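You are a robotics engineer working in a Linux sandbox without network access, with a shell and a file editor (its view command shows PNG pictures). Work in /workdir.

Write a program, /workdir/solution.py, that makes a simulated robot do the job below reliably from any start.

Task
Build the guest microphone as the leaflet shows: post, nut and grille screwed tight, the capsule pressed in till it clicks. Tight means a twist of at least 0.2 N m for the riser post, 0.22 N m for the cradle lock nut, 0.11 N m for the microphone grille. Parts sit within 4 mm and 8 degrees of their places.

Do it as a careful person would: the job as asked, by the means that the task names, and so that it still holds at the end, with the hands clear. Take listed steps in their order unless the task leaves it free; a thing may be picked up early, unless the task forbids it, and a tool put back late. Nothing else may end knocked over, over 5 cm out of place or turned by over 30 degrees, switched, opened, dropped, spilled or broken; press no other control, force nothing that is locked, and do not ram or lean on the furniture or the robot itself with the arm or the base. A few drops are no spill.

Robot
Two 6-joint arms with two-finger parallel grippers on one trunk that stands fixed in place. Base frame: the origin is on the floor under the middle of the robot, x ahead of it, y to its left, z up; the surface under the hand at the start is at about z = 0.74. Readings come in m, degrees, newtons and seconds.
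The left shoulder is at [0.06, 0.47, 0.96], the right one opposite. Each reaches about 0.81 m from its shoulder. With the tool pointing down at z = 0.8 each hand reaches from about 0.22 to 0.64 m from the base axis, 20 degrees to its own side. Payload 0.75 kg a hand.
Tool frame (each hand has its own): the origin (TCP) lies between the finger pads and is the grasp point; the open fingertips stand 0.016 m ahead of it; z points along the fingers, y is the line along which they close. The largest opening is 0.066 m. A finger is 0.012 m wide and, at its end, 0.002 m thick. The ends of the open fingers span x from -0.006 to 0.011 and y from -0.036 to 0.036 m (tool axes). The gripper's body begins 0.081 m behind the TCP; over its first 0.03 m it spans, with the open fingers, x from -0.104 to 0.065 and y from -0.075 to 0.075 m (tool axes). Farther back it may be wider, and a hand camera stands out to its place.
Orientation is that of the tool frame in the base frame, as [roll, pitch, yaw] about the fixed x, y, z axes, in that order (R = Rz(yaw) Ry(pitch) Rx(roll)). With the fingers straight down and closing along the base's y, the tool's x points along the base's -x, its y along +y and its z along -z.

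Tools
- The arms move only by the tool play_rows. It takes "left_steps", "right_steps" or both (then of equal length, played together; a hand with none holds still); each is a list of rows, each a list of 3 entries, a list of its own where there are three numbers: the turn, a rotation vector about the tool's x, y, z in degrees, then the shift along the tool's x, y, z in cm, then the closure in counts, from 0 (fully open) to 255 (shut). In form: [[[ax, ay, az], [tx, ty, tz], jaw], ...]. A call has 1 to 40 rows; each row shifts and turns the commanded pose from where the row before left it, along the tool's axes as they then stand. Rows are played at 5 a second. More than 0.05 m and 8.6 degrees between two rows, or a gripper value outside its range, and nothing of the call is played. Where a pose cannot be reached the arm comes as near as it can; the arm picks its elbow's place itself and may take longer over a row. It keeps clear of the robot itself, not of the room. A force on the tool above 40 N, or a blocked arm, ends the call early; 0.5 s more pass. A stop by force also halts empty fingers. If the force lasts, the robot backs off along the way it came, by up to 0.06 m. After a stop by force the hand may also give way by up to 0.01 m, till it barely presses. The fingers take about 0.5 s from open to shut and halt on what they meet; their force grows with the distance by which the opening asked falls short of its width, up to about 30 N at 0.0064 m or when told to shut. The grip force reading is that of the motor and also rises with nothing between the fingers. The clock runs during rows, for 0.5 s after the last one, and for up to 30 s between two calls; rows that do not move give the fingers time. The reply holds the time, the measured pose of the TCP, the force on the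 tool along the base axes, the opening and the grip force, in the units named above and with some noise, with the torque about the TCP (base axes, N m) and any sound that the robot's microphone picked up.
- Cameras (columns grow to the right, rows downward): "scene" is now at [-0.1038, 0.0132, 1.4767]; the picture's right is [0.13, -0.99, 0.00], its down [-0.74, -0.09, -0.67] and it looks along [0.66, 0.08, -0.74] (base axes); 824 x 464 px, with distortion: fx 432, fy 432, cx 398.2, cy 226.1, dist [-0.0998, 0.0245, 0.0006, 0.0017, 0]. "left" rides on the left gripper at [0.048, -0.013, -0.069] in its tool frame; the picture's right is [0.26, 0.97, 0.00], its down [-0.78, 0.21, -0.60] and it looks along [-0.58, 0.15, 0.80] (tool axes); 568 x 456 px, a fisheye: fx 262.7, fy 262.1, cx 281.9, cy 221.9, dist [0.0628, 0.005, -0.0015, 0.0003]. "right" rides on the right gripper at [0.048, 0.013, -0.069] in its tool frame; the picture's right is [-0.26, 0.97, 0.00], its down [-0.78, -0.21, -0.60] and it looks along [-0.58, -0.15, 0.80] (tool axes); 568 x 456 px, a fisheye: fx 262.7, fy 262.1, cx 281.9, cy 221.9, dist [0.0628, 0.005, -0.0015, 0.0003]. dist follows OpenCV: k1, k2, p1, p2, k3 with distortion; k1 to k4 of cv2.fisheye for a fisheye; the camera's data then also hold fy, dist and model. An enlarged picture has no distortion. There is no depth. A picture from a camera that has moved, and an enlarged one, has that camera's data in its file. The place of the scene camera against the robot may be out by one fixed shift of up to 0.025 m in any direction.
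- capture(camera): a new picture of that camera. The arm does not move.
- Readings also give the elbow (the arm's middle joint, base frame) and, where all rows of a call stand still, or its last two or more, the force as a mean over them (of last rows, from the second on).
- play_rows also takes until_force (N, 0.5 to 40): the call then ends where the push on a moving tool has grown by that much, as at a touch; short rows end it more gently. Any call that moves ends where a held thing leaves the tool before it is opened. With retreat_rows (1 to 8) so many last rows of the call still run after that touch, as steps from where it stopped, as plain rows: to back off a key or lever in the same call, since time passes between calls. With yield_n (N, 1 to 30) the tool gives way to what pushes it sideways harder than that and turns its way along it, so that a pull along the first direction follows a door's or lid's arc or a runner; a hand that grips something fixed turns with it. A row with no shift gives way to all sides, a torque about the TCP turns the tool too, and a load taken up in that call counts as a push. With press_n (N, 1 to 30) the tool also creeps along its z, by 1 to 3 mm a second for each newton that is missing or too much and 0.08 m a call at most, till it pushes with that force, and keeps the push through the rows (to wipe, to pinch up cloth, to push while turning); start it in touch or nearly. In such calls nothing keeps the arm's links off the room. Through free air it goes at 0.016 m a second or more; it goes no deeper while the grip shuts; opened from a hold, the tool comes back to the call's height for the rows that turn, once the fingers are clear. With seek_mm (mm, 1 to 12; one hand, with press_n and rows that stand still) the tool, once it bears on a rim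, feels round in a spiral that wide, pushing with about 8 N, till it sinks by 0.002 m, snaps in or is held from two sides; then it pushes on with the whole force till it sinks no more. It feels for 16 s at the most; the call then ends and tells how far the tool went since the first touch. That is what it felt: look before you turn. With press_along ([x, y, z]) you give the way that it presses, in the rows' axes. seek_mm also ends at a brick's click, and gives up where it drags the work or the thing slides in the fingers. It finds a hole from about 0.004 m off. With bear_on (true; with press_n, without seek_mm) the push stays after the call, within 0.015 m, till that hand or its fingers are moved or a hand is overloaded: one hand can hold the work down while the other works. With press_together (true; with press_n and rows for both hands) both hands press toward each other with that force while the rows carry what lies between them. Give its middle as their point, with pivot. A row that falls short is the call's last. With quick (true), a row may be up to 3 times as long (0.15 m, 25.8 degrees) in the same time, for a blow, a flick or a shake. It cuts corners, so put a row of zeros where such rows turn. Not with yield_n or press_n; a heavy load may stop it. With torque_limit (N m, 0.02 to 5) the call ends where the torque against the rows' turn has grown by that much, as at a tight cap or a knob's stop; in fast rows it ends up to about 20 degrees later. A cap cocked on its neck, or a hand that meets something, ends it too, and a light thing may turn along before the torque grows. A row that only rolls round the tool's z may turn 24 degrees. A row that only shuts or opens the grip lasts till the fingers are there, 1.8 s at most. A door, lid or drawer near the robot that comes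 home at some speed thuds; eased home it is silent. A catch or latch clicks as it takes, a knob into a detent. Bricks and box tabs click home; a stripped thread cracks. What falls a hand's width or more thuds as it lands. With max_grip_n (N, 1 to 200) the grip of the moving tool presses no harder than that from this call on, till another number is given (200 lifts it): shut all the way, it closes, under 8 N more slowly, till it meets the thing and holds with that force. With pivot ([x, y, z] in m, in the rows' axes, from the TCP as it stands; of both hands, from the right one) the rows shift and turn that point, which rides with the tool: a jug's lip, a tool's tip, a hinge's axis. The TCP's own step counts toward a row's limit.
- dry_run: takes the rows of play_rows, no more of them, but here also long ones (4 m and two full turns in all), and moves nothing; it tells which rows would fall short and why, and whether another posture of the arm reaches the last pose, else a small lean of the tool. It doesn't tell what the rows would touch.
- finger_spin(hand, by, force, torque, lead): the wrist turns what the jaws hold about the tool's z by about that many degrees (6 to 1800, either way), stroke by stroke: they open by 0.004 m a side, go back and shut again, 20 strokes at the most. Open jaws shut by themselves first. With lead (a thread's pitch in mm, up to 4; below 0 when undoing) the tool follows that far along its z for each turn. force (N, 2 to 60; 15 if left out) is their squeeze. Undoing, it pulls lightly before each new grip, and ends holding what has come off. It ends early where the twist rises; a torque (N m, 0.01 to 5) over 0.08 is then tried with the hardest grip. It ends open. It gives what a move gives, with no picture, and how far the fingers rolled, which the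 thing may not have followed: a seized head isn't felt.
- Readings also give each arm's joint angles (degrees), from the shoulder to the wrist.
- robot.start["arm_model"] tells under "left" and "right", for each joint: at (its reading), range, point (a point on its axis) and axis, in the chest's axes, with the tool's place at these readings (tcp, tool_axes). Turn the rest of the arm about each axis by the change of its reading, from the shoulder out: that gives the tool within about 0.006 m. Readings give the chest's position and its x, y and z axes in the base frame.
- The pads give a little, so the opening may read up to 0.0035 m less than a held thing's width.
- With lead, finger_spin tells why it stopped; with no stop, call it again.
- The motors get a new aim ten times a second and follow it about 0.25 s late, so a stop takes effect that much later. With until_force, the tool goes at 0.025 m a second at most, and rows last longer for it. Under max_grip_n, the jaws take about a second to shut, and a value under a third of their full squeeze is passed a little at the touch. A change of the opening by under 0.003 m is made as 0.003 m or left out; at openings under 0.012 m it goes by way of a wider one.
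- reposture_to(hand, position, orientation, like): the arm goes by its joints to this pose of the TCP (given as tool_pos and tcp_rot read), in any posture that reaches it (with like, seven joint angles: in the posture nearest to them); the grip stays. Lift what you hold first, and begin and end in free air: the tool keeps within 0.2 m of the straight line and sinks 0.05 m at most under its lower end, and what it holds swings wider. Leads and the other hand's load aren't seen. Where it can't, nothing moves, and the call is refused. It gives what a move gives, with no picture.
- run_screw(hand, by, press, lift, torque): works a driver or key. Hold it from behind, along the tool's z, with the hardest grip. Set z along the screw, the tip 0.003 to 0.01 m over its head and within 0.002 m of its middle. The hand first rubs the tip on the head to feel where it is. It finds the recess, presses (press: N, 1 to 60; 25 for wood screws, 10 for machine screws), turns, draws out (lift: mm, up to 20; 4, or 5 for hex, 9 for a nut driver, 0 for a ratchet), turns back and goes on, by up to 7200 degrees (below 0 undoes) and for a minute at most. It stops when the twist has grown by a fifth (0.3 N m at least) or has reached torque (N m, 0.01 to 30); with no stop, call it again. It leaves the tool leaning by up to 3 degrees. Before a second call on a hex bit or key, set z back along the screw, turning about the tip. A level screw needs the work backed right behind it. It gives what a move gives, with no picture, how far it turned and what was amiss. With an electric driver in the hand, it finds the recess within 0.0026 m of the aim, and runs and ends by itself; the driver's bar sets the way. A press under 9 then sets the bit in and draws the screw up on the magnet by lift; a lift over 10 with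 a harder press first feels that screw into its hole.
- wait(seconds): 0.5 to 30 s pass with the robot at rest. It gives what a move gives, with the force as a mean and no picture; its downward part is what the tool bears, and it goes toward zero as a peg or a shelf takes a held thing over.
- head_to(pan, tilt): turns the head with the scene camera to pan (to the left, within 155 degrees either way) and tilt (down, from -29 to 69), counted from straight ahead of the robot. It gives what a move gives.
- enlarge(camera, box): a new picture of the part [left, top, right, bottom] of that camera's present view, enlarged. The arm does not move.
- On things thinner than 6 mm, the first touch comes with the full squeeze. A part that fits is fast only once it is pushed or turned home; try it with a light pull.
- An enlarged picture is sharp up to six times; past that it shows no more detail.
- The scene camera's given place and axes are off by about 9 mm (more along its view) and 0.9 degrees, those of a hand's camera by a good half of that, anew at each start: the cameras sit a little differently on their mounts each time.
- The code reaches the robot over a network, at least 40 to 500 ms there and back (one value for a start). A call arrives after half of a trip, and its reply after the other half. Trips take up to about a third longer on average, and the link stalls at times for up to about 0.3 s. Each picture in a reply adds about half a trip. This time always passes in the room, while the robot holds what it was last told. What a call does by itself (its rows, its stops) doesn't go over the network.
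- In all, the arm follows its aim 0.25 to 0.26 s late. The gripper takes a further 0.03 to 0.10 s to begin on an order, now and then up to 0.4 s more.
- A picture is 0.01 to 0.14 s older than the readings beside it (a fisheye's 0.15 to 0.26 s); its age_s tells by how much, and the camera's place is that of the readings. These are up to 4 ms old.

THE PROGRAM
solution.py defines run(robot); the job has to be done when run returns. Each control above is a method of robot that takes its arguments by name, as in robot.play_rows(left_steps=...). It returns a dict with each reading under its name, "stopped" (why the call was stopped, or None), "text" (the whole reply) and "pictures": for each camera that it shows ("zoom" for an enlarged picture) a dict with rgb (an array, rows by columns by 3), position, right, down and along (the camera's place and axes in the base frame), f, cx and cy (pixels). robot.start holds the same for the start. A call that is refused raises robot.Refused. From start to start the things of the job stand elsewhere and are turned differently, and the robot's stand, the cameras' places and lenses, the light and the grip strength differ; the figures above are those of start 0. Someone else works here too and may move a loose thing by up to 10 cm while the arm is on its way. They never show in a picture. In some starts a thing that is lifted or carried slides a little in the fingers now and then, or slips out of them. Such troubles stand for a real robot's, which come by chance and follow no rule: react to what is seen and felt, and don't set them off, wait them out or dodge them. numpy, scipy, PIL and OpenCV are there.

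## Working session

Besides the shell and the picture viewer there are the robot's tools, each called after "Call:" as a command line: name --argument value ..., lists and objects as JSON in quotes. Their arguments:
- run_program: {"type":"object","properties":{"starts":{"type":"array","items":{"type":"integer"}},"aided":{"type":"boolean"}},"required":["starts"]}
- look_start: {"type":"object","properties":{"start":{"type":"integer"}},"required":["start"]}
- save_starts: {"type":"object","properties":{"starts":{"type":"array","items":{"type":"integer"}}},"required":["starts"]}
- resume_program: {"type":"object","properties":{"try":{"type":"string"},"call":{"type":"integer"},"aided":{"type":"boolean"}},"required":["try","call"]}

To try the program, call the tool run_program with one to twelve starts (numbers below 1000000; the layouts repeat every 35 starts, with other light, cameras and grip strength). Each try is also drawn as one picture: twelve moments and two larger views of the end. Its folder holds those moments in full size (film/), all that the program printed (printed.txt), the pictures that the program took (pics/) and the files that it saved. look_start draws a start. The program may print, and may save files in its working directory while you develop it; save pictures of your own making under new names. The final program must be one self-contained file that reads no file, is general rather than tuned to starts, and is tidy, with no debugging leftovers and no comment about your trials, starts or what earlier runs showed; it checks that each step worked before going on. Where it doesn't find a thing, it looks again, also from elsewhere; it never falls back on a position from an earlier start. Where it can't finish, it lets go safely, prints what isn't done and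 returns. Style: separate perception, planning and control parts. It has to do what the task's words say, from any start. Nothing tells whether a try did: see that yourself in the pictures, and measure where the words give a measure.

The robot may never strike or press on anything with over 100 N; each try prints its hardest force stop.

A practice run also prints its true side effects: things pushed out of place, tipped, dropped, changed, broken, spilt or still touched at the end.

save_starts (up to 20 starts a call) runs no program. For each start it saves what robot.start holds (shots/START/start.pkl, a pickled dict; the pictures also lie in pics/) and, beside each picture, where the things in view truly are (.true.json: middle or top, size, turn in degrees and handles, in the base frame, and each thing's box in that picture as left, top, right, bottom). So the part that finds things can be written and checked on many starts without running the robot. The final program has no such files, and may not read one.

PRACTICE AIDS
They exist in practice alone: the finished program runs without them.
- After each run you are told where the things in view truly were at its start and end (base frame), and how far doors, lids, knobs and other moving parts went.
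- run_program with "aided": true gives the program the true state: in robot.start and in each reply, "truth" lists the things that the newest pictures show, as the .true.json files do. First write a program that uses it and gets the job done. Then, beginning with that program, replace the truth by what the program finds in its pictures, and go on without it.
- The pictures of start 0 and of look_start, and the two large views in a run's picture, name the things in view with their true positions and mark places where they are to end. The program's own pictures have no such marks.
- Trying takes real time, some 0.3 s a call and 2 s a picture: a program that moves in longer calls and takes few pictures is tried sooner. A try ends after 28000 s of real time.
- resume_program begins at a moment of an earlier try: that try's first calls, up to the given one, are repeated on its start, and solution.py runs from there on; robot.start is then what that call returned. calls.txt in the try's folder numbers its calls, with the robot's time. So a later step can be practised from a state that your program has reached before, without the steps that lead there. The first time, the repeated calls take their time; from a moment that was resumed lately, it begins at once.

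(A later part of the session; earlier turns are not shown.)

```bash
cd /workdir/dev/src; cat g_*.py h_*.py i_*.py j_*.py
```

```text
# =============================================================================
# Perception: the cameras
# =============================================================================

SURE, LIKELY = 0.62, 0.47


class Sight:
    """Takes pictures and keeps the world, the cameras' stands and the arms' calibrations true to them."""

    def __init__(self, robot, arms):
        self.robot, self.arms = robot, arms
        self.world = self.overview = None
        self.wholes = {hand: View(robot.start["pictures"][hand], arm.eye) for hand, arm in arms.items()}

    def blockers(self):
        return self.world.others("board") + [body for arm in self.arms.values() for body in arm.bodies()]

    def enlarged(self, camera, whole, point, radius):
        """An enlarged view of a ball about a point."""
        aspect = whole.size / whole.size.min() if camera == "scene" else np.ones(2)
        half = np.clip(radius / whole.pixel_size(point), whole.size.min() / 12, whole.size.min() / 2.2) * aspect
        middle = np.clip(whole.project(point), half, whole.size - half)
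        box = np.r_[middle - half, middle + half].round().astype(int).tolist()
        return View(self.robot.enlarge(camera=camera, box=box)["pictures"]["zoom"], whole.mount, whole.board_tone)

    def from_head(self, point, radius):
        return self.enlarged("scene", self.overview, point, radius)

    def from_hand(self, arm):
        return View(self.robot.capture(camera=arm.hand)["pictures"][arm.hand], arm.eye, self.wholes[arm.hand].board_tone)

    def halves(self):
        """Two views from the head that cover the board and the table about it."""
        return [self.from_head(self.world["board"].place + [0.015, y, 0.01], 0.21) for y in (0.22, -0.22)]

    def find_board(self):
        """Pins the world to the board, and finds the true stand of the scene camera in it."""
        picture = self.robot.capture(camera="scene")["pictures"]["scene"]
        head = Body("scene camera", None, camera_pose(picture))
        self.overview = View(picture, head)
        middle = np.array([0.46, 0.03, BOARD_Z])
        best = search([self.overview], World(middle).others(), [], head, spread([45, 45, 12], 0.7), 12)
        shift = (picture["position"] - head.place) * [1, 1, 0]
        self.world, head.pose = World(middle + shift), shifted(head.pose, shift)
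        if best < LIKELY:
            raise Trouble("the parts board is not seen")
        self.overview.balance(self.world["board"])
        views = self.halves()
        fit([*views, self.overview], self.world.others(), [], {head: spread(10, 1)}, 3 * MM)
        return views

    def find_camera(self, arm):
        """Measures where a camera sits on its hand, from the edges of the open fingers."""
        picture = self.robot.capture(camera=arm.hand)["pictures"][arm.hand]
        nominal = inverse(nudged(np.eye(4), HAND_IN_TOOL)) @ inverse(arm.tool) @ camera_pose(picture)
        whole = View(picture, Body("camera", None, nominal))
        views = [whole, self.enlarged(arm.hand, whole, np.array([0, 0, -0.005]), 0.05)]
        best = search(views, finger_bodies(np.eye(4), arm.gap), [], whole.mount, spread(4, 0.4))
        arm.model.camera = whole.mount.pose
        arm.update()
        self.wholes[arm.hand] = View(picture, arm.eye)
        self.wholes[arm.hand].balance(self.world["board"])
        return best

    def survey(self, names, views, level=LIKELY):
        """Looks for things anywhere in some views, and from the head more closely where it sees one."""
        for name in names:
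            known = [self.world["board"], *self.blockers()]
            best, pose = find_part(views, self.world, known, name)
            if best > 0.3 and views[0].mount is self.overview.mount:
                middle = apply(pose, SHAPES[name].middle)
                view = self.from_head(middle, max(0.07, SHAPES[name].radius))
                best, pose = match_part(view, self.world, known, name, view.project(middle), 5)
            if best > level:
                self.world.put(name, pose)

    def locate(self, arm):
        """Learns from a picture where an arm's camera stands. Returns the view, or None if it is not made out."""
        view = self.from_hand(arm)
        doubt, expected = 4 * arm.model.doubt(arm.joints), arm.eye.pose
        landmarks, blockers = [body for body in self.world.others() if body is not arm.held], self.blockers()
        reach = np.sqrt(doubt[:3, :3].trace() + doubt[3:, 3:].trace() * np.radians(0.2) ** 2)
        if reach > 6 * MM:
            search([view], landmarks, blockers, arm.eye, doubt / 3)
        spreads = fit([view], landmarks, blockers, {arm.eye: doubt}, np.clip(reach, 2 * MM, 4 * MM),
                      priors={arm.eye: expected})
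        made_out = quality([view], landmarks, blockers) > 0.4
        view.mount = Body("camera", None, arm.eye.pose)
        if made_out:
            arm.model.learn(arm.joints, arm.eye.pose, spreads[arm.eye])
        arm.update()
        return view if made_out else None

    def examine(self, arm, body, near, wide, watched=True):
        """Measures a thing and the microphone, with an arm's camera and, if watched, that of the other one.

        The thing should lie within the spread near; else it is sought within the
        spread wide. Returns the belief in what is found.
        """
        views, eyes = [self.from_hand(arm)], [arm]
        for other in self.arms.values():
            whole = self.wholes[other.hand]
            if watched and other is not arm and whole.shows(whole.project(body.middle), 20):
                views.insert(0, self.enlarged(other.hand, whole, body.middle - 0.012 * UP, body.shape.radius + 0.035))
                eyes.append(other)
        bodies, blockers = self.world.others(), self.blockers()
        free = {**{each.eye: 4 * each.model.doubt(each.joints) for each in eyes}, **self.world.play(), body: near}
        priors = {each: each.offset for each in free}
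        spreads = fit(views, bodies, blockers, free, 3 * MM, priors=priors)
        doubtful = [(each, deviation) for each, deviation in {**self.far_play(), body: wide}.items()
                    if self.is_doubtful(views, each, SURE if each is body else LIKELY)]
        for each, deviation in doubtful:
            self.seek(views, each, deviation, priors[each])
            priors[each] = each.offset
        if doubtful:
            spreads = fit(views, bodies, blockers, free, 1.5 * MM, priors=priors)
        best = belief(views, body, blockers)
        if quality(views[-1:], bodies, blockers) > 0.45:
            arm.model.learn(arm.joints, arm.eye.pose, spreads[arm.eye])
        for each in eyes:
            each.update(keep_load=True)
        return best

    def far_play(self):
        """How far a knock may have moved the foot and the cradle."""
        play = {"foot": spread([7, 7, 0.01], 0.001), "cradle": spread(0.01, [0.01, 0.01, 10])}
        return {body: play[body.name] for body in self.world.play() if body.name in play}

    def is_doubtful(self, views, body, level):
        """Whether any view that shows a fair share of a thing fails to bear it out."""
        outlines = [Outline(view, [body], self.blockers(), 5) for view in views]
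        return any(outline.weights.sum() > 15 and outline.quality() < level for outline in outlines)

    def seek(self, views, body, deviation, prior):
        """Searches each view for a thing about its prior offset, and leaves it where they all bear it out best."""
        bodies, blockers = [each for each in self.world.others() if body in each.chain()], self.blockers()
        found = [(quality(views, bodies, blockers) + 0.02, body.offset)]
        for first in range(len(views)):
            body.offset = prior
            found.append((search(views[first:] + views[:first], bodies, blockers, body, deviation, 4), body.offset))
        body.offset = max(found, key=lambda entry: entry[0])[1]


# =============================================================================
# Planning: clearance and paths
# =============================================================================

class Room:
    """The obstacles of one arm, as clouds of points."""

    def __init__(self, world, arm, bodies):
        self.world, self.arm = world, arm
        bodies = [body for body in bodies if body.name != "board"]
        self.clouds = [apply(body.pose, body.shape.cloud) for body in bodies]
        self.clouds = [cloud[cloud[:, 2] > min(BOARD_Z, cloud[:, 2].max()) - MM] for cloud in self.clouds]
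        self.middles = np.array([body.middle for body in bodies])
        self.radii = np.array([body.shape.radius for body in bodies])

    def gap_to(self, shape, pose, enough):
        """The clearance of a shape from the things, the surfaces and the bounds of the work space."""
        corners = apply(pose, shape.corners)
        x, y, z = (corners - self.world["board"].place).T
        plate = np.maximum(corners[:, 0] - 0.19, corners[:, 2] - 0.87)
        clutter = np.maximum(np.maximum(y + 0.50, 0.02 - x), z - 0.08)
        least = min(enough, (corners[:, 2] - self.world.ground(corners, 8 * MM)).min() + 1.5 * MM,
                    0.61 - y.max(), 0.27 - x.max(), plate.min(), clutter.min())
        local = inverse(pose)
        near = np.flatnonzero(shape.distance(apply(local, self.middles)) - self.radii < least)
        if len(near):
            least = min(least, shape.distance(apply(local, np.vstack([self.clouds[k] for k in near]))).min())
        return least

    def clearance(self, joints, gap, enough=0.03, load=None):
        """The least clearance of the arm, counting the bulky links as larger than they are."""
        forearm, pose = self.arm.model.links(joints)
        least = self.gap_to(PALMS[self.arm.hand], pose, enough + 4 * MM) - 4 * MM
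        pieces = [(body.shape, body.pose, 0) for body in finger_bodies(pose, gap)] + [(FOREARM, forearm, 10 * MM)]
        if load is not None:
            pieces.append((load.shape, pose @ load.pose, 0))
        for shape, at, extra in pieces:
            if least > 0:
                least = self.gap_to(shape, at, least + extra) - extra
        return least

    def route(self, start, end, gap, load=None):
        """A path in the joints from start to end, over whatever stands between."""
        wanted = 0.03
        ends = [max(self.clearance(joints, gap, wanted, load), 0) for joints in (start, end)]
        options = []
        for first, last in sorted(itertools.product((0, 5, 10, 16, 24, 34), repeat=2), key=sum):
            path = [start, start - [0, first, 0, 0, 0, 0], end - [0, last, 0, 0, 0, 0], end]
            worst = 0.0
            for joints in densely(path):
                place = self.arm.model.pose(joints)[:3, 3]
                need = min(wanted, *(0.8 * free + 0.3 * np.linalg.norm(place - self.arm.model.pose(at)[:3, 3])
                                     for free, at in zip(ends, (start, end))))
                worst = min(worst, self.clearance(joints, gap, need, load) - need)
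                if worst < -wanted:
                    break
            if worst > -0.5 * MM:
                return path[1:]
            options.append((worst, path[1:]))
        worst, path = max(options, key=lambda option: option[0])
        if worst < -0.6 * wanted:
            raise Trouble(f"the {self.arm.hand} arm finds no clear way")
        return path


def densely(path):
    weights = np.array([1, 1, 1, 0.4, 0.5, 0.3])
    for a, b in zip(path, path[1:]):
        yield from np.linspace(a, b, int(abs((b - a) * weights).max() / 2) + 2)[1:]


# =============================================================================
# Planning: grasps and regrasps
# =============================================================================

HOVER = 0.035
LEANS = range(-155, 156, 10)


class Grasp:
    """One way to hold a part at a stand: the hand's pose in the part's frame, its opening and its cost."""

    def __init__(self, stand, arm, grip, pose, opening, cost):
        self.stand, self.arm, self.grip, self.pose, self.opening, self.cost = stand, arm, grip, pose, opening, cost


class Stand:
    """A pose of a part, which the hand comes down to from rise above, and the grasps that it allows."""

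    def __init__(self, rooms, name, pose, rise=HOVER, cost=0.0, final=False):
        self.rooms, self.name, self.pose, self.rise, self.cost, self.final = rooms, name, pose, rise, cost, final
        self.known = {}

    def grasp(self, hand, kind):
        """The cheapest grasp of a kind, or None."""
        if (hand, kind) not in self.known:
            self.known[hand, kind] = self.best_grasp(self.rooms[hand], *kind)
        return self.known[hand, kind]

    def best_grasp(self, room, grip, rank, lean, headings):
        if self.final and grip.makeshift:
            return None
        options = []
        for heading in headings:
            pose = grasp_pose(grip, rank, lean, heading)
            hand = self.pose @ pose
            if hand[2, 2] < -0.15 and abs(hand[2, 1]) < 0.4:
                stops = reachable(room.arm, hand, self.rise)
                if stops:
                    margin = min(joint_margin(joints) for joints in stops)
                    options.append((6 / (margin + 2) + 6 * hand[2, 1] ** 2 + 0.15 * rank + 0.5 * grip.makeshift,
                                    stops, pose))
        best = None
        for cost, stops, pose in sorted(options, key=lambda option: option[0]):
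            if best and best.cost < cost + 0.35:
                break
            for spare, extra in ((11 * MM, 0), (6 * MM, 1)):
                opening, clearance = min(grip.width + spare, FULL_GAP), 0.015
                for joints in stops:
                    if clearance > 2 * MM:
                        clearance = room.clearance(joints, opening, clearance)
                if clearance > 2 * MM:
                    total = cost + extra + 4 * MM / clearance
                    if not best or total < best.cost:
                        best = Grasp(self, room.arm, grip, pose, opening, total)
                if clearance > 2 * MM or clearance < -3 * MM:
                    break
        return best


@cache
def grasp_pose(grip, rank, lean, heading):
    return leaning([grip.x, 0, grip.heights[rank]], heading, lean) @ make_pose(-GRIP_POINT)


def grasp_kinds(grips, symmetric):
    """The grasps of a part, grouped into those that its symmetry makes alike."""
    return [(grip, rank, lean, headings) for grip in grips for rank in range(len(grip.heights)) for lean in LEANS
            for headings in ([grip.headings] if symmetric else [(each,) for each in grip.headings])]


def reachable(arm, pose, rise):
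    """The joint angles at a pose and above it, if the arm can come straight down to it."""
    stops = []
    for share in (0, 1, 0.4):
        stops.append(arm.model.joints(shifted(pose, share * rise * UP)))
        if joint_margin(stops[-1]) < 2 or abs(stops[-1] - stops[0]).max() > 50:
            return None
    return stops


def free_spots(world, name, hand, count):
    """Places on the board with room about them, at an easy reach of a hand."""
    grid = twist_grid((0, 0.11, 0.015), (1, 0.35, 0.015))[:, :3] + world["board"].place
    cloud = np.vstack([apply(body.pose, body.shape.cloud[::3]) for body in world.others("board", name)])
    room = cKDTree(cloud[:, :2]).query(grid[:, :2])[0] - SHAPES[name].radius
    reach = np.linalg.norm((grid - shoulder(hand))[:, :2], axis=1)
    scores = np.where(room > 8 * MM, 1 + np.minimum(room, 0.05) / 0.05 - ((reach - 0.43) / 0.2) ** 2, 0)
    return grid[best_apart(scores, grid, 0.07, count)]


def side_stands(world, rooms, name):
    """Stands at which a part may be set down to take it anew."""
    stands = []
    for hand in SIDES:
        for spot in free_spots(world, name, hand, 2):
            for rest in resting_poses(name):
                upright, lying = rest[2, 2] > 0.99, abs(rest[2, 2]) < 0.5
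                yaws = range(0, 360, 60) if lying or name == "cradle" else (0, 45) if name == "flag" else (0,)
                for yaw in yaws if upright or lying else ():
                    pose = make_pose(spot, rot_z(azimuth(spot - shoulder(hand)) + yaw)) @ rest
                    stands.append(Stand({hand: rooms[hand]} if lying else rooms, name, pose, cost=2.0 + 0.5 * lying))
    return stands


def plan_move(start, goals, sides):
    """The first move of the cheapest way from a stand to one of the goals: the grasps at its two ends."""
    kinds, order = grasp_kinds(GRIPS[start.name], start.name != "cradle"), itertools.count()
    queue, done = [(0.0, next(order), 0.0, start, None, None)], set()
    while queue:
        _, _, spent, stand, target, first = heapq.heappop(queue)
        if target is None:
            if stand.final:
                return first
            if stand not in done:
                done.add(stand)
                for target in (*goals, *sides):
                    ahead = spent + target.cost + (1 if target.final else 2.5)
                    heapq.heappush(queue, (ahead, next(order), spent, stand, target, first))
        elif target not in done:
            move = cheapest_move(stand, target, kinds)
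            if move:
                spent += move[0].cost + move[1].cost + target.cost
                heapq.heappush(queue, (spent + 1.5 * (not target.final), next(order), spent, target, None, first or move))
    return None


def cheapest_move(source, target, kinds):
    """The cheapest grasp that two stands share, as it is at each."""
    lead = target if target.final else source
    best, least = None, np.inf
    options = [(lead.grasp(hand, kind), hand, kind) for hand in SIDES if hand in source.rooms and hand in target.rooms
               for kind in kinds]
    for grasp, hand, kind in sorted((option for option in options if option[0]), key=lambda option: option[0].cost):
        if grasp.cost + 0.7 > least:
            break
        move = source.grasp(hand, kind), target.grasp(hand, kind)
        if all(move) and move[0].cost + move[1].cost < least:
            best, least = move, move[0].cost + move[1].cost
    return best


def aligned(arm, hand, goal):
    """The hand pose near a planned one that brings what the arm holds to a goal."""
    part, name = hand @ arm.in_hand, arm.held.name
    rotation = rot_between(part[:3, 2], goal[:3, 2])
    if name in PERIODS:
        turn = wrap(azimuth(goal[:3, :3].T @ rotation @ part[:3, 0]), PERIODS[name])
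        rotation = rot_vec(-turn * goal[:3, 2]) @ rotation
    return shifted(turned(hand, rotation, part[:3, 3]), goal[:3, 3] - part[:3, 3])


# =============================================================================
# Planning: postures for watching, turning, holding and pressing
# =============================================================================

FINGERTIP = np.array([4 * MM, 0, 15.5 * MM])


def park_joints(arm):
    """Where an arm hides nothing from the head."""
    return arm.model.joints(leaning([0.30, 0.42 * SIDES[arm.hand], 1.07], 0, 0))


def watch_joints(arm, world):
    """Where an idle arm waits: off to its side, with its camera on the microphone."""
    heading = -50 * SIDES[arm.hand]
    return arm.model.joints(leaning(world["foot"].place + rot_z(heading) @ [-0.30, 0, 0.23], heading, 40))


def vantages(arm):
    """Joint angles at which a hand's camera sees its side of the board in various ways."""
    side = SIDES[arm.hand]
    for x, y, turn, lean, roll in ((0.40, 0.20, 0, 0, 0), (0.47, 0.10, 0, 30, 0), (0.38, 0.26, 0, 0, 70),
                                   (0.45, 0.08, -30, 40, 0), (0.50, 0.18, 30, 35, 0), (0.42, 0.16, 0, 10, -60),
                                   (0.50, 0.40, 0, 15, 0)):
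        place = np.array([x, side * y, 0.95])
        yield arm.model.joints(leaning(place, azimuth(place - shoulder(arm.hand)) + side * turn, lean, roll))


def way_out(room, pose, gap):
    """The pose to which an open hand best backs off from a grasp."""
    options = []
    for back, rise in ((45, 15), (45, 0), (25, 35), (0, 50), (30, 0)):
        shift = (rise * UP - back * pose[:3, 2]) * MM
        path = [room.arm.model.joints(shifted(pose, share * shift)) for share in (0.15, 0.35, 0.65, 1)]
        least = min(room.clearance(joints, gap, 2 * MM) for joints in path)
        feasible = min(map(joint_margin, path)) > 0 and abs(path[-1] - path[0]).max() < 50
        options.append((least - (not feasible), -len(options), shifted(pose, shift)))
    return max(options, key=lambda option: option[:2])[2]


class Orbit:
    """The headings, from first to last clockwise, over which a leaning hand can turn an upright part."""

    def __init__(self, arm, lean, first, last):
        self.arm, self.lean, self.first, self.last = arm, lean, first, last

    @property
    def span(self):
        return self.first - self.last

    def pose(self, point, heading):
        return leaning(point, heading, self.lean) @ make_pose(-GRIP_POINT)

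    def arc(self, point, start, end):
        headings = np.linspace(start, end, int(abs(end - start) / 5) + 2)[1:]
        return [self.arm.model.joints(self.pose(point, heading)) for heading in headings]


def plan_orbit(rooms, points, opening, leans, span, least=2.5 * MM):
    """The orbit about some points of an axis at the first lean that allows the span, else the widest one."""
    best = None
    for lean, room in itertools.product(leans, rooms):
        arm, run, last = room.arm, [], None
        for heading in azimuth(points[0] - shoulder(arm.hand)) + np.arange(100, -101, -5):
            stops = [arm.model.joints(Orbit(arm, lean, 0, 0).pose(point, heading)) for point in points]
            free = all(joint_margin(joints) > 3 and room.clearance(joints, opening, 2 * least) > least for joints in stops)
            run = [] if not free else run + [heading] if run and abs(stops[0] - last).max() < 18 else [heading]
            last = stops[0]
            if run and (best is None or run[0] - run[-1] > best.span):
                best = Orbit(arm, lean, run[0], run[-1])
        if best and best.span >= span:
            spare = (best.span - span) / 2
            return Orbit(arm, lean, best.first - spare, best.last + spare)
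    if best is None or best.span < 20:
        raise Trouble("no hand has room to turn the part")
    return best


def plan_press(rooms, point):
    """The arm and the hand pose with which shut fingertips best press down on a point."""
    options = []
    for room, lean, turn in itertools.product(rooms, range(10, 71, 5), (0, 15, -15, 30, -30)):
        pose = leaning(point, azimuth(point - shoulder(room.arm.hand)) + turn, lean) @ make_pose(-FINGERTIP)
        stops = reachable(room.arm, pose, HOVER)
        if stops and room.clearance(stops[0], 0.0, 4 * MM) > 3 * MM:
            options.append((lean / 30 + abs(turn) / 20 + 6 / (min(map(joint_margin, stops)) + 2), room.arm, pose))
    if not options:
        raise Trouble("no hand has room to press on the part")
    return min(options, key=lambda option: option[0])[1:]
```

```bash
cd /workdir/dev/src; cat k_*.py l_*.py
```

```text
# =============================================================================
# Control: one arm
# =============================================================================

FIRM, LIGHT = 34, 8


class Trouble(Exception):
    """A step has not worked."""


class Slip(Trouble):
    """What a hand held has left it."""


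class Arm:
    """Moves a hand to true poses, against the friction and the sag of its joints.

    A joint comes to rest short of its aim by a slowly changing bias, plus its
    play on the side that it last came from.
    """

    PLAY = np.array([0.08, 0.6, 0.18, 0.08, 0.1, 0.08])
    STIFFNESS = np.array([43, 280, 227, 10.4, 37, 10.4])
    MOST_BIAS = np.array([2, 2, 2, 8, 4, 8.0])
    REVERSAL = np.array([0.05, 0.12, 0.08, 0.2, 0.12, 0.2])

    def __init__(self, robot, hand):
        self.robot, self.hand, self.model = robot, hand, Calibration(hand)
        self.eye = Body(hand + " camera", None, np.eye(4))
        self.jaw, self.held, self.sounds = 0, None, []
        self.read(robot.start)
        self.aim, self.bias, self.side = self.joints.copy(), np.zeros(6), np.zeros(6)

    def read(self, reply):
        rotation = Rotation.from_euler("xyz", reply[self.hand + "_tcp_rot"], degrees=True).as_matrix()
        self.tool = make_pose(reply[self.hand + "_tool_pos"], rotation)
        self.joints = tool_joints(self.hand, self.tool)
        self.gap, self.squeeze = reply[self.hand + "_finger_gap"], reply[self.hand + "_finger_force"]
        self.force, self.moment = np.array(reply[self.hand + "_ft_force"]), np.array(reply[self.hand + "_moment"])
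        self.sounds += [line for line in reply["text"].splitlines() if line.startswith("heard")]
        self.update()

    def update(self, keep_load=False):
        """Puts the camera where the calibration has it. The load goes along, or stays where it was seen."""
        load = self.held.pose if self.held and keep_load else None
        self.pose = self.model.pose(self.joints)
        self.eye.pose = self.pose @ self.model.camera
        if load is not None:
            self.held.pose = load

    @property
    def in_hand(self):
        return self.model.camera @ self.held.offset

    def heard(self, sound):
        return any(sound in line for line in self.sounds)

    def play(self, aims, rest=1, **options):
        """Plays one row for each aim of the joints, then some rows at rest."""
        aims = [*aims, *[aims[-1] if len(aims) else self.aim] * rest]
        rows, last = [], self.aim
        for aim in aims:
            count = int(np.ceil(self.stride(last, aim) / 1.1 + 1e-6))
            for share in np.arange(count):
                before, after = (last + (aim - last) * (share + k) / count for k in (0, 1))
                step = inverse(tool_pose(self.hand, before)) @ tool_pose(self.hand, after)
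                rows.append(([vec_of(step[:3, :3]).tolist(), (100 * step[:3, 3]).tolist(), self.jaw], after))
            last = aim
        for first in range(0, len(rows), 40):
            steps, reached = zip(*rows[first:first + 40])
            reply = self.robot.play_rows(**{self.hand + "_steps": list(steps)}, **options)
            self.read(reply)
            self.aim = reached[-1]
            if reply["stopped"] or "out of reach" in reply["text"]:
                self.aim = self.joints.copy()
                if "left the tool" not in reply["text"]:
                    raise Trouble(f"the {self.hand} arm was stopped: {reply['stopped'] or 'out of reach'}")
                if self.held:
                    raise Slip(f"the {self.held.name} left the {self.hand} hand")
                nearest = np.argmin([abs(aim - self.joints).sum() for aim in aims])
                return self.play(aims[nearest + 1:] or aims[-1:], 0, **options)

    def stride(self, before, after):
        """The size of a step of the joints, in rows at full speed."""
        twist = twist_between(tool_pose(self.hand, before), tool_pose(self.hand, after))
        return max(np.linalg.norm(twist[:3]) / 0.04, np.linalg.norm(twist[3:]) / 7.5, abs(after - before).max() / 12)

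    def follow(self, path, speed=1.0, learn=1.0, pause=0, rest=1, push=0.0, **options):
        """Goes along a path of joint angles, easing in and out, after a pause of some rows.

        learn is the share of the miss at the end that is put down to bias. push
        is added to the aims, for pressing on something.
        """
        path = np.array([self.joints, *path])
        path = np.vstack([np.linspace(a, b, int(abs(b - a).max() / 5) + 2)[:-1] for a, b in zip(path, path[1:])]
                         + [path[-1]])
        along = np.cumsum([0] + [self.stride(a, b) + 1e-9 for a, b in zip(path, path[1:])])
        count = int(np.ceil(along[-1] / speed + 1))
        ramp = np.minimum(np.minimum(np.arange(count), np.arange(count)[::-1]) + 1, 2.5)
        marks = np.cumsum(ramp) / ramp.sum() * along[-1]
        aims, last = [self.aim] * pause, self.joints
        for joints in np.array([np.interp(marks, along, column) for column in path.T]).T:
            self.side = np.clip(self.side + (joints - last) / self.REVERSAL, -1, 1)
            aims.append(joints + self.bias + self.PLAY * self.side + push)
            last = joints
        self.play(aims, rest, **options)
        self.bias = np.clip(self.bias + learn * (path[-1] - self.joints), -self.MOST_BIAS, self.MOST_BIAS)

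    def relax(self):
        """Takes any push off what the hand touches."""
        self.follow([self.joints], learn=0)

    def effort(self, force, torque=(0, 0, 0), point=None):
        """By how much the aims must lead the joints for the hand to exert a force at a point, and a torque."""
        pose = self.pose
        point = pose[:3, 3] if point is None else point
        twists = np.array([twist_between(pose, self.model.pose(self.joints + step)) for step in 0.01 * np.eye(6)])
        turns = twists[:, 3:] / 0.01
        shifts = np.degrees(twists[:, :3] / 0.01) + np.cross(turns, point - pose[:3, 3])
        return np.degrees((shifts @ force + turns @ torque) / self.STIFFNESS)

    def line(self, start, end):
        """The joint angles along a straight move of the hand."""
        twist = twist_between(start, end)
        count = int(max(np.linalg.norm(twist[:3]) / 0.01, np.linalg.norm(twist[3:]) / 3)) + 1
        return [self.model.joints(nudged(start, twist * (k + 1) / count)) for k in range(count)]

    def glide(self, pose, speed=0.4, **options):
        self.follow(self.line(self.pose, pose), speed, **options)

    def miss(self, pose, point=(0, 0, 0)):
        """How far a point of the hand lies off from where the pose has it: sideways, and in height."""
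        off = apply(self.pose, point) - apply(pose, point)
        return np.hypot(off[0], off[1]), off[2]

    def settle(self, pose, sideways=0.5 * MM, height=1.0 * MM, point=(0, 0, 0), tries=8):
        """Corrects the hand till it stands at the pose. Tells whether it does."""
        for _ in range(tries):
            off, above = self.miss(pose, point)
            if off < sideways and abs(above) < height:
                return True
            self.glide(pose, learn=0.6)
        return False

    def lower(self, pose, heights, point):
        """Goes down through some heights above a pose till it is held up. Returns the height reached."""
        reached = self.miss(pose, point)[1]
        for height in heights:
            self.glide(shifted(pose, height * UP), 0.3, learn=0)
            before, reached = reached, self.miss(pose, point)[1]
            if reached - height > 3 * MM and before - reached < 0.7 * MM or reached - height > 7 * MM:
                break
        return reached

    def open(self, gap=FULL_GAP, rest=3):
        """Asks for an opening, and gives the fingers some rows of time."""
        self.jaw = int(np.clip(255 * (1 - gap / FULL_GAP), 0, 255))
        if rest:
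            self.play([], rest, max_grip_n=200)

    def shut(self, force=FIRM):
        self.jaw = 255
        self.play([], 5, max_grip_n=force)

    @property
    def opening(self):
        """The widest that the fingers are or will be."""
        return max(self.gap, FULL_GAP * (1 - self.jaw / 255))

    def take(self, body):
        """Notes that a part is now between the fingers."""
        self.held = body
        body.ride(self.eye)

    def drop(self):
        body, self.held = self.held, None
        if body:
            body.ride(None)

    def bodies(self, joints=None):
        """The hand and the forearm, as they stand or at other joint angles."""
        forearm, pose = self.model.links(self.joints if joints is None else joints)
        carrier = self.eye if joints is None else None
        pose = pose if carrier is None else self.eye.pose @ inverse(self.model.camera)
        return [*finger_bodies(pose, self.gap, carrier), Body("palm", PALMS[self.hand], pose, carrier),
                Body("forearm", FOREARM, forearm)]


# =============================================================================
# Control: looking about, and moving parts
# =============================================================================

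class Mover:
    """Finds parts and moves them with either arm, while the other one watches."""

    def __init__(self, robot):
        self.robot = robot
        self.arms = {hand: Arm(robot, hand) for hand in SIDES}
        self.sight = Sight(robot, self.arms)

    @property
    def world(self):
        return self.sight.world

    def other(self, arm):
        return next(each for each in self.arms.values() if each is not arm)

    def room(self, arm, *left_out, watched=False):
        """An arm's obstacles, with the other arm as it stands or as it will stand when it watches."""
        other = self.other(arm)
        things = [body for body in self.world.others(*left_out) if body is not arm.held]
        return Room(self.world, arm, things + other.bodies(watch_joints(other, self.world) if watched else None))

    def rooms(self, *left_out):
        return {hand: self.room(arm, *left_out, watched=True) for hand, arm in self.arms.items()}

    def travel(self, arm, joints):
        if abs(arm.joints - joints).max() > 3:
            load = Body("load", arm.held.shape, arm.in_hand) if arm.held else None
            arm.follow(self.room(arm).route(arm.joints, joints, arm.opening, load), rest=2)
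        else:
            arm.follow([joints], learn=0.7, rest=2)

    def stand_by(self, arm):
        joints = watch_joints(arm, self.world)
        if abs(arm.joints - joints).max() > 4:
            arm.open(rest=0)
            self.travel(arm, joints)
            self.sight.locate(arm)

    def approach(self, arm, pose, opening, *left_out):
        """Brings the open hand to the pose from which it slides straight in to a grasp."""
        arm.open(opening, rest=0)
        self.travel(arm, arm.model.joints(way_out(self.room(arm, *left_out), pose, opening)))

    def let_go(self, arm, opening):
        arm.relax()
        arm.open(opening)
        arm.drop()
        arm.glide(way_out(self.room(arm), arm.pose, opening), rest=2, learn=0.5)

    def prepare(self):
        """Finds the board and what lies on it, and how the hands and their cameras truly stand."""
        for arm in self.arms.values():
            arm.follow([park_joints(arm)])
        self.robot.head_to(pan=0, tilt=50)
        self.robot.wait(seconds=0.5)
        self.sight.survey(TINTS, self.sight.find_board())
        views = []
        for arm in self.arms.values():
            for index, joints in enumerate(vantages(arm)):
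                self.travel(arm, joints)
                if index == 0 and self.sight.find_camera(arm) < LIKELY:
                    raise Trouble(f"the {arm.hand} camera does not make out the fingers")
                views.append(self.sight.locate(arm))
            if len(arm.model.sightings) < 4:
                raise Trouble(f"the {arm.hand} camera does not make out the board")
            self.travel(arm, park_joints(arm))
        self.sight.survey([name for name in TINTS if name not in self.world], list(filter(None, views)), SURE)

    def find(self, name):
        """Looks for a thing from where the hands are, then from the head, then from all over the board."""
        self.world.forget(name)
        for views in self.lookouts():
            self.sight.survey([name], views, LIKELY if views[0].mount is self.sight.overview.mount else 0.56)
            if name in self.world:
                return
        raise Trouble(f"the {name} is not found")

    def lookouts(self):
        views = list(filter(None, map(self.sight.locate, self.arms.values())))
        if views:
            yield views
        for arm in self.arms.values():
            self.travel(arm, park_joints(arm))
        yield self.sight.halves()
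        for arm in self.arms.values():
            arm.open(rest=0)
            for joints in vantages(arm):
                if self.room(arm).clearance(joints, FULL_GAP) > 0.02:
                    self.travel(arm, joints)
                    yield from ([view] for view in [self.sight.locate(arm)] if view)
            self.travel(arm, park_joints(arm))

    def lift_for(self, name):
        """How far a part has to be lifted to be clear of all else."""
        if PARTS[name].base in self.world and self.world.misfit(name)[0] < 0.02:
            return max(PARTS[name].clear - self.world.misfit(name)[1] + 0.012, 0.02)
        return HOVER

    def move(self, name, goal):
        """Takes a part to its seat, or, if no one grasp serves for that, a step nearer to it."""
        rooms = self.rooms(name)
        start = Stand(self.rooms(), name, self.world[name].pose, self.lift_for(name))
        seat = Stand(rooms, name, goal(), PARTS[name].clear + 0.012, final=True)
        grasps = plan_move(start, [seat], side_stands(self.world, rooms, name))
        if grasps is None:
            raise Trouble(f"no grasp of the {name} is free")
        taken, placed = grasps
        arm = taken.arm
        if self.grasp(taken):
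            arm.glide(shifted(arm.pose, start.rise * UP), learn=0.5)
            try:
                self.insert(placed, goal) if placed.stand.final else self.set_down(placed)
            except Slip:
                raise
            except Trouble:
                self.set_down(taken, exactly=False)
                self.let_go(arm, taken.opening)
                raise
            self.let_go(arm, placed.opening)
            self.check(arm, name)

    def check(self, arm, name):
        """Measures a part anew. It counts as lost if it is not seen about where it should be."""
        body = self.world[name]
        flat = body.middle[2] < FOOT_Z + 0.04 and not self.world.over_foot(body.middle) and \
            abs(self.world.outside(body.middle)) > body.shape.radius
        if flat and apply(body.pose, body.shape.corners)[:, 2].min() < BOARD_Z + 4 * MM:
            rest_on_ground(self.world, body, body.middle + UP)
            best = self.sight.examine(arm, body, spread([3, 3, 0.3], [2, 2, 4]), spread([9, 9, 0.3], [2, 2, 8]), False)
        else:
            best = self.sight.examine(arm, body, spread(2, 3), spread([4, 4, 6], 9))
        if best < 0.42:
            self.world.forget(name)
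            raise Trouble(f"the {name} is not where it was thought to be")

    def grasp(self, grasp):
        """Closes a hand on a part. Tells whether it has, or has found the part too far off for this grasp."""
        arm, grip, body = grasp.arm, grasp.grip, self.world[grasp.stand.name]
        self.stand_by(self.other(arm))
        arm.open(grasp.opening, rest=0)
        planned = grasp.stand.pose @ grasp.pose
        self.travel(arm, arm.model.joints(shifted(planned, grasp.stand.rise * UP)))
        self.check(arm, body.name)
        pose = body.pose @ grasp.pose
        off = twist_between(planned, pose)
        if np.linalg.norm(off[:3]) > 0.015 or np.linalg.norm(off[3:]) > 12 or not reachable(arm, pose, 0.012) or \
                self.room(arm).clearance(arm.model.joints(pose), grasp.opening, MM) < 0:
            return False
        arm.glide(shifted(pose, max(grasp.stand.rise - 0.01, 0.015) * UP), learn=0.8)
        arm.glide(shifted(pose, 6 * MM * UP), learn=0.6)
        arm.glide(shifted(pose, 1.5 * MM * UP), learn=0.4)
        if not arm.settle(shifted(pose, 0.4 * MM * UP), 1.2 * MM, 1.2 * MM, GRIP_POINT, 4) and \
                max(np.abs(arm.miss(pose, GRIP_POINT))) > 3 * MM:
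            raise Trouble(f"the fingers do not get round the {body.name}")
        if grip.pinch:
            arm.open(grip.width - grip.pinch, 4)
        else:
            arm.shut()
            if not -4.5 * MM < arm.gap - grip.width < 2.5 * MM:
                raise Trouble(f"the fingers have not closed on the {body.name}")
        across = (apply(body.pose, apply(grasp.pose, GRIP_POINT)) - apply(arm.pose, GRIP_POINT)) @ arm.pose[:3, 1]
        body.pose = shifted(body.pose, -across * arm.pose[:3, 1])
        arm.take(body)
        return True

    def check_load(self, arm):
        """Measures how a part lies in the hand."""
        body, frame = arm.held, arm.pose @ make_pose(GRIP_POINT)
        near, wide = (spread_about(frame, body.place, deviation)
                      for deviation in (spread([2, 0.7, 2], [1.5, 3, 1.5]), spread([4, 0.7, 4], [2, 9, 2])))
        if self.sight.examine(arm, body, near, wide) < 0.33:
            raise Trouble(f"the {body.name} is not seen in the hand")

    def reach_over(self, placed, goal, height):
        """Brings the load to a height over a goal, and returns the hand pose that sets it on the goal."""
        arm = placed.arm
        for _ in range(2):
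            before = aligned(arm, goal() @ placed.pose, goal())
            self.travel(arm, arm.model.joints(shifted(before, (height + 0.012) * UP)))
            arm.glide(shifted(before, (height + 6 * MM) * UP), learn=0.7, rest=2)
            self.check_load(arm)
            pose = aligned(arm, goal() @ placed.pose, goal())
            joints = arm.model.joints(pose)
            if joint_margin(joints) < -2 or self.room(arm).clearance(joints, arm.gap, MM) < -2 * MM:
                raise Trouble(f"the {arm.held.name} has shifted too far in the hand")
            if np.linalg.norm(twist_between(before, pose)[:3]) < 6 * MM:
                break
        return pose

    def set_down(self, placed, exactly=True):
        """Sets the load down at a stand: as the stand has it, or else as it lies in the hand."""
        arm = placed.arm
        if exactly:
            pose = self.reach_over(placed, lambda: placed.stand.pose, 0.01)
        else:
            pose = placed.stand.pose @ placed.pose
            lows = [apply(part, arm.held.shape.corners)[:, 2].min() for part in (placed.stand.pose, pose @ arm.in_hand)]
            pose = shifted(pose, max(lows[0] - lows[1], 0) * UP)
            self.travel(arm, arm.model.joints(shifted(pose, placed.stand.rise * UP)))
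        arm.settle(shifted(pose, 7 * MM * UP), 1.5 * MM, 2 * MM, GRIP_POINT, 3)
        arm.lower(pose, np.array([3, 0.5, -1.5]) * MM, GRIP_POINT)

    def insert(self, placed, goal):
        """Lowers the load to its seat, or to the thread or the catch that holds it up."""
        arm, name = placed.arm, placed.stand.name
        part = PARTS[name]
        for _ in range(4):
            pose = self.reach_over(placed, goal, part.clear)
            point = arm.in_hand[:3, 3]
            if part.guide < part.clear:
                arm.settle(shifted(pose, (part.clear + 3 * MM) * UP), MM, 1.5 * MM, point, 4)
            top = part.guide + 2.5 * MM
            arm.settle(shifted(pose, top * UP), 0.45 * MM, 1.2 * MM, point)
            heights = [top - 2.5 * MM * k for k in (1, 2, 3, 4)]
            while heights[-1] > part.stop - 2.5 * MM:
                heights.append(heights[-1] - np.clip(heights[-1] - part.stop - 2 * MM, 2.5 * MM, 10 * MM))
            reached = arm.lower(pose, heights, point)
            if reached < part.guide - 3 * MM:
                return
            arm.glide(shifted(pose, (part.clear + 8 * MM) * UP), learn=0)
        raise Trouble(f"the {name} does not go in")
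```

```bash
cd /workdir/dev; cat hx.py dv.py f0.py f1.py f2.py; cat ../solution.py
```

```text
"""dev harness: logging proxy, checkpoints, truth stub"""
import sys,os,glob,pickle,time,io,numpy as np,cv2,traceback
os.environ['OPENBLAS_NUM_THREADS']='1'
import dv
from dv import M,SHORT,draw,grid
sys.modules['M']=M
np.set_printoptions(precision=2,suppress=True,linewidth=220)
F=None
def p(*a):
    global F
    if F is None: F=open('dbg.txt','w')
    print(*a,file=F,flush=True)
def extra(r): return [l for l in r['text'].split('\n') if l and not l.startswith(('time_s','left_','right_','chest','head pan','left joints','right joints','truth'))]
class Proxy:
    def __init__(s,robot): s.robot=robot; s.start=robot.start; s.Refused=robot.Refused; s.n=0; s.last=robot.start; s.truth={}; s.note(robot.start); s.log=[]
    def note(s,r):
        for t in r.get('truth') or []:
            if t['name'] in SHORT: s.truth[SHORT[t['name']]]=t
        if 'time_s' in r: s.last=r
    def __getattr__(s,n):
        def f(**k):
            r=getattr(s.robot,n)(**k); s.n+=1; s.note(r); s.r=r
            if n not in('capture','enlarge') and extra(r): p('   #',s.n,n,extra(r))
            return r
        return f
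class Pk(pickle.Pickler):
    def persistent_id(s,o):
        if isinstance(o,Proxy): return ('robot',)
        if isinstance(o,M.Shape):
            for n,v in M.SHAPES.items():
                if v is o: return ('shape',n)
        if isinstance(o,M.Grip):
            for n,v in M.GRIPS.items():
                if o in v: return ('grip',n,v.index(o))
def checkpoint(R,state,label):
    r=R.wait(seconds=0.5)
    with open(f'ck_{R.n}_{r["time_s"]:.1f}.pkl','wb') as f: Pk(f).dump((R.n,r['left_tool_pos'],r['right_tool_pos'],state))
    p('== checkpoint',label,'call',R.n,'t',r['time_s']); print('ck',label,R.n)
def restore(R):
    t=R.start['time_s']
    if t<1: return None
    class U(pickle.Unpickler):
        def persistent_load(s,i): return R if i[0]=='robot' else M.SHAPES[i[1]] if i[0]=='shape' else M.GRIPS[i[1]][min(i[2],len(M.GRIPS[i[1]])-1)]
    c=[]
    for f in glob.glob('/workdir/runs/*/ck_*.pkl'):
        if abs(float(f[:-4].split('_')[-1])-t)<30:
            n,l,r,state=U(open(f,'rb')).load(); d=np.linalg.norm(np.r_[l,r]-np.r_[R.start['left_tool_pos'],R.start['right_tool_pos']])
            c.append((d*1e3+abs(float(f[:-4].split('_')[-1])-t),f,n,state))
    d,f,R.n,state=min(c,key=lambda c:c[0]); p('restored',f,d); return state
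K=[0]
def shot(name,views,bodies,blockers=(),scale=1):
    K[0]+=1; cv2.imwrite(f'o{K[0]:03d}_{name}.jpg',grid([draw(v,bodies,blockers,scale) for v in views],3),[1,88])
def mm(v): return np.round(np.asarray(v)*1e3,1)
def tw(a,b): return M.twist_between(a,b)*[1e3,1e3,1e3,1,1,1]
def truth_parts(R,S):
    """dev stub for the survey"""
    W=S.world; T=R.truth; off=(W['board'].place-np.array(R.board))*[1,1,0]
    for n,t in T.items():
        if n in M.FIXTURES: continue
        Rz=M.rot_z(t['yaw']); W.put(n,M.make_pose(np.array(t['centre'])+off-Rz@M.SHAPES[n].middle,Rz))
    for b in W.loose():
        t=T[b.name]; c=np.array(t['centre'])+off; v=S.from_head(c,.07); res=[]
        for yaw in range(0,360,20) if t['tilt']>0 else [t['yaw']]:
            Rr=M.rot_z(yaw)@M.rot_y(t['tilt']); b.pose=M.make_pose(c-Rr@b.shape.middle,Rr)
            M.fit([v],[b],W.others(b.name,'board'),{b:M.spread([2,2,.2],[10,10,10] if t['tilt'] else [.1,.1,2])},.004); res.append((M.quality([v],[b],W.others(b.name,'board')),b.pose))
        q,b.pose=max(res,key=lambda r:r[0]); p(b.name,round(q,2),mm(b.middle-c))
def force_restore(R,pat):
    class U(pickle.Unpickler):
        def persistent_load(s,i): return R if i[0]=='robot' else M.SHAPES[i[1]] if i[0]=='shape' else M.GRIPS[i[1]][min(i[2],len(M.GRIPS[i[1]])-1)]
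    n,l,r,S=U(open(glob.glob('/workdir/runs/'+pat)[0],'rb')).load()
    for a in S.arms.values():
        j=a.joints; a.read(R.start)
        if abs(j-a.joints).max()>.3: a.aim=a.joints+a.bias
    return S
import types,glob,os,pickle,numpy as np,cv2
D=os.path.dirname(os.path.abspath(__file__))
def source(): return ''.join(open(f).read() for f in sorted(glob.glob(D+'/src/*.py')))
def load():
    m=types.ModuleType('M')
    for f in sorted(glob.glob(D+'/src/*.py')): exec(compile(open(f).read(),f,'exec'),m.__dict__)
    return m
M=load()
SHORT={'red damping washer':'washer','grey shock cradle':'cradle','red cradle bush':'bush','microphone barrel':'barrel','teal station flag':'flag','yellow marker ring':'ring','foam windscreen':'windscreen','riser post':'post','cradle lock nut':'nut','microphone capsule':'capsule','microphone grille':'grille','beige parts board':'board','cast microphone foot':'foot'}
def draw(view,bodies,blockers=(),scale=1,spacing=5):
    im=cv2.resize(view.rgb[:,:,::-1].copy(),None,fx=scale,fy=scale,interpolation=cv2.INTER_CUBIC)
    o=M.Outline(view,list(bodies),list(blockers),spacing); s=o.support()
    for p,q in zip(o.pixels,s):
        cv2.circle(im,tuple(int(round(v)) for v in ((p+.5)*scale-.5)*8),8,(0,int(255*q),int(255*(1-q))) if q>.3 else (255,0,255),-1,cv2.LINE_AA,3)
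    return im
def grid(l,n,name=None,f=1):
    h=max(i.shape[0] for i in l); w=max(i.shape[1] for i in l)
    l=[np.pad(i,((0,h-i.shape[0]),(0,w-i.shape[1]),(0,0))) for i in l]
    l=l+[l[0]*0]*(-len(l)%n); g=np.vstack([np.hstack(l[i:i+n]) for i in range(0,len(l),n)])
    if f!=1: g=cv2.resize(g,None,fx=f,fy=f,interpolation=cv2.INTER_AREA)
    if name: cv2.imwrite(D+'/v/'+name+'.png',g)
    return g
def truth0(s):
    import json; T={}
    for c in ['left','right','scene']:
        for t in json.load(open(f'{D}/../shots/{s}/pics/000_{c}.true.json'))['things']:
            if t['name'] in SHORT: T[SHORT[t['name']]]=t
    return T
import pickle,glob,sys,time
from dv import *
globals().update({k:v for k,v in M.__dict__.items() if not k.startswith('__')})
np.set_printoptions(precision=2,suppress=True,linewidth=200)
def setup(s):
    d=pickle.load(open(f'/workdir/runs/031_start{s}/data.pkl','rb'))
    read=camera_pose(d['scene']); head=Body('h',None,read); ov=View(d['scene'],head); mid=np.array([.46,.03,.75]); W=World(mid)
    q=search([ov],W.firm(),[],head,spread([45,45,12],.7),8)
    shift=(np.array(d['truth']['board']['centre'])-mid)*[1,1,0]; W=World(mid+shift); head.pose=shifted(head.pose,shift)
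    tiles=[View(t,head) for t in d['tiles']]; fit(tiles+[ov],W.firm(),[],{head:spread(10,1)},.003)
    return d,W,head,ov,tiles,q
STARTS=[0,3,4,5,6,7,10,13,14,16,19,36]
if __name__=='__main__':
    out={}
    for s in STARTS:
        d,W,head,ov,tiles,q=setup(s); T=d['truth']
        B=W['board'].place; g=twist_grid((0,.14,.02),(1,.38,.02))[:,:3]+B
        base=np.median(np.log(ov.sample(ov.tone,ov.project(g)[None])[0]),axis=0); print(s,round(q,2),np.exp(base)-25,[ (np.exp(np.median(np.log(t.sample(t.tone,t.project(g)[t.shows(t.project(g))][None])[0]),axis=0))-25).round() for t in tiles])
        for n,t in T.items():
            if n in ('board','foot'): continue
            v=View(d['zoom'][n],head); b=Body(n,SHAPES[n],np.eye(4)); c=np.array(t['centre']); res=[]
            for yaw in range(0,360,20) if t['tilt']>0 else [t['yaw']]:
                Rr=rot_z(yaw)@rot_y(t['tilt']); b.pose=make_pose(c-Rr@b.shape.middle,Rr)
                fit([v],[b],[],{b:spread([2,2,.2],[10,10,10] if t['tilt'] else [.1,.1,2])},.004); res.append((quality([v],[b],[]),b.pose))
            q,b.pose=max(res,key=lambda r:r[0])
            px=v.project(apply(b.pose,b.shape.cloud)); col=np.log(v.sample(v.tone,px[None])[0])-base
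            out.setdefault(n,[]).append((s,q,b.pose,col))
    pickle.dump(out,open('f0.pkl','wb'))
    for n,l in out.items():
        c=np.vstack([x[3] for x in l]); f=np.c_[c[:,0]-c[:,1],c[:,2]-c[:,1],c[:,1]]
        print(n,np.array([x[1] for x in l])); print('    ',*np.percentile(f,[15,50,85],axis=0).T)
from f0 import *
ims=[]
for s in [int(a) for a in sys.argv[1:]] or STARTS:
    d,W,head,ov,tiles,q=setup(s); T=d['truth']; ov.balance(W['board']); t0=time.time(); out=[]
    for t in tiles: t.board_tone=ov.board_tone
    for n in list(TINTS)[1:]:
        known=list(W.bodies.values())
        q,P=find_part(tiles,W,known,n); b=Body(n,SHAPES[n],P if P is not None else np.eye(4))
        e=np.linalg.norm(b.middle-T[n]['centre'])*1e3
        v=View(d['zoom'][n],head,ov.board_tone); q2,P=match_part(v,W,known,n,v.project(b.middle),5) if e<30 else (0,b.pose); b2=Body(n,SHAPES[n],P)
        e2=np.linalg.norm(b2.middle-T[n]['centre'])*1e3; dt=angle_between(b2.axis,UP)-T[n]['tilt']
        out.append(f'{n[:4]} {q:.2f}/{q2:.2f}'+(f' e{e:.0f}/{e2:.0f}' if max(e,e2)>2.5 else '')+(f' tilt{T[n]["tilt"]}{dt:+.0f}' if abs(dt)>3 else ''))
        W.put(n,b2.pose)
    print(s,round(time.time()-t0),'|'.join(out),flush=True)
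from f0 import *
G=pickle.load(open('f0.pkl','rb')); ims=[]
for s,n in ((7,'grille'),(10,'barrel'),(14,'post'),(16,'barrel'),(16,'post'),(4,'post')):
    d,W,head,ov,tiles,q=setup(s); T=d['truth']; ov.balance(W['board'])
    for t in tiles: t.board_tone=ov.board_tone
    for m in list(TINTS)[1:]:
        if m==n: break
        W.put(m,[x[2] for x in G[m] if x[0]==s][0])
    known=list(W.bodies.values()); v=tiles[int(T[n]['centre'][1]<W['board'].place[1])]
    L=leads(v,W,known,n,6); R=[match_part(v,W,known,n,px,3) for _,px in L]; im=draw(v,[Body(n,SHAPES[n],P) for q,P in R],[])
    for i,(sc,px) in enumerate(L): cv2.putText(im,f'{i}:{R[i][0]:.2f}',(int(px[0])-5,int(px[1])+5),0,.5,(0,255,255),1)
    cv2.putText(im,f'{s} {n}',(5,20),0,.7,(255,255,255),2); ims.append(im)
grid(ims,2,'a')
import sys; sys.path.insert(0,'/workdir/dev')
from hx import *
globals().update({k:v for k,v in M.__dict__.items() if not k.startswith('__')})
def run(robot):
    R=Proxy(robot); arms={h:Arm(R,h) for h in SIDES}
    for h,a in arms.items(): a.follow([a.model.joints(leaning([.30,.42*SIDES[h],1.07],0,0))])
    R.head_to(pan=0,tilt=50); R.wait(seconds=.5)
    out=dict(start=robot.start,last=R.last); pic=R.capture(camera='scene')['pictures']['scene']; out['scene']=pic
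    whole=View(pic,Body('c',None,camera_pose(pic)))
    def enl(point,radius):
        half=np.clip(radius/whole.pixel_size(point),whole.size.min()/12,whole.size.min()/2.2)*whole.size/whole.size.min()
        middle=np.clip(whole.project(point),half,whole.size-half)
        return R.enlarge(camera='scene',box=np.r_[middle-half,middle+half].round().astype(int).tolist())['pictures']['zoom']
    B=np.array(R.truth['board']['centre'])*[1,1,0]+[0,0,.75]
    out['tiles']=[enl(B+[0,y,.01],.19) for y in (.22,-.22)]
    out['zoom']={n:enl(np.array(t['centre']),.07) for n,t in list(R.truth.items()) if n not in('board',)}
    out['truth']=R.truth; pickle.dump(out,open('data.pkl','wb'))
```

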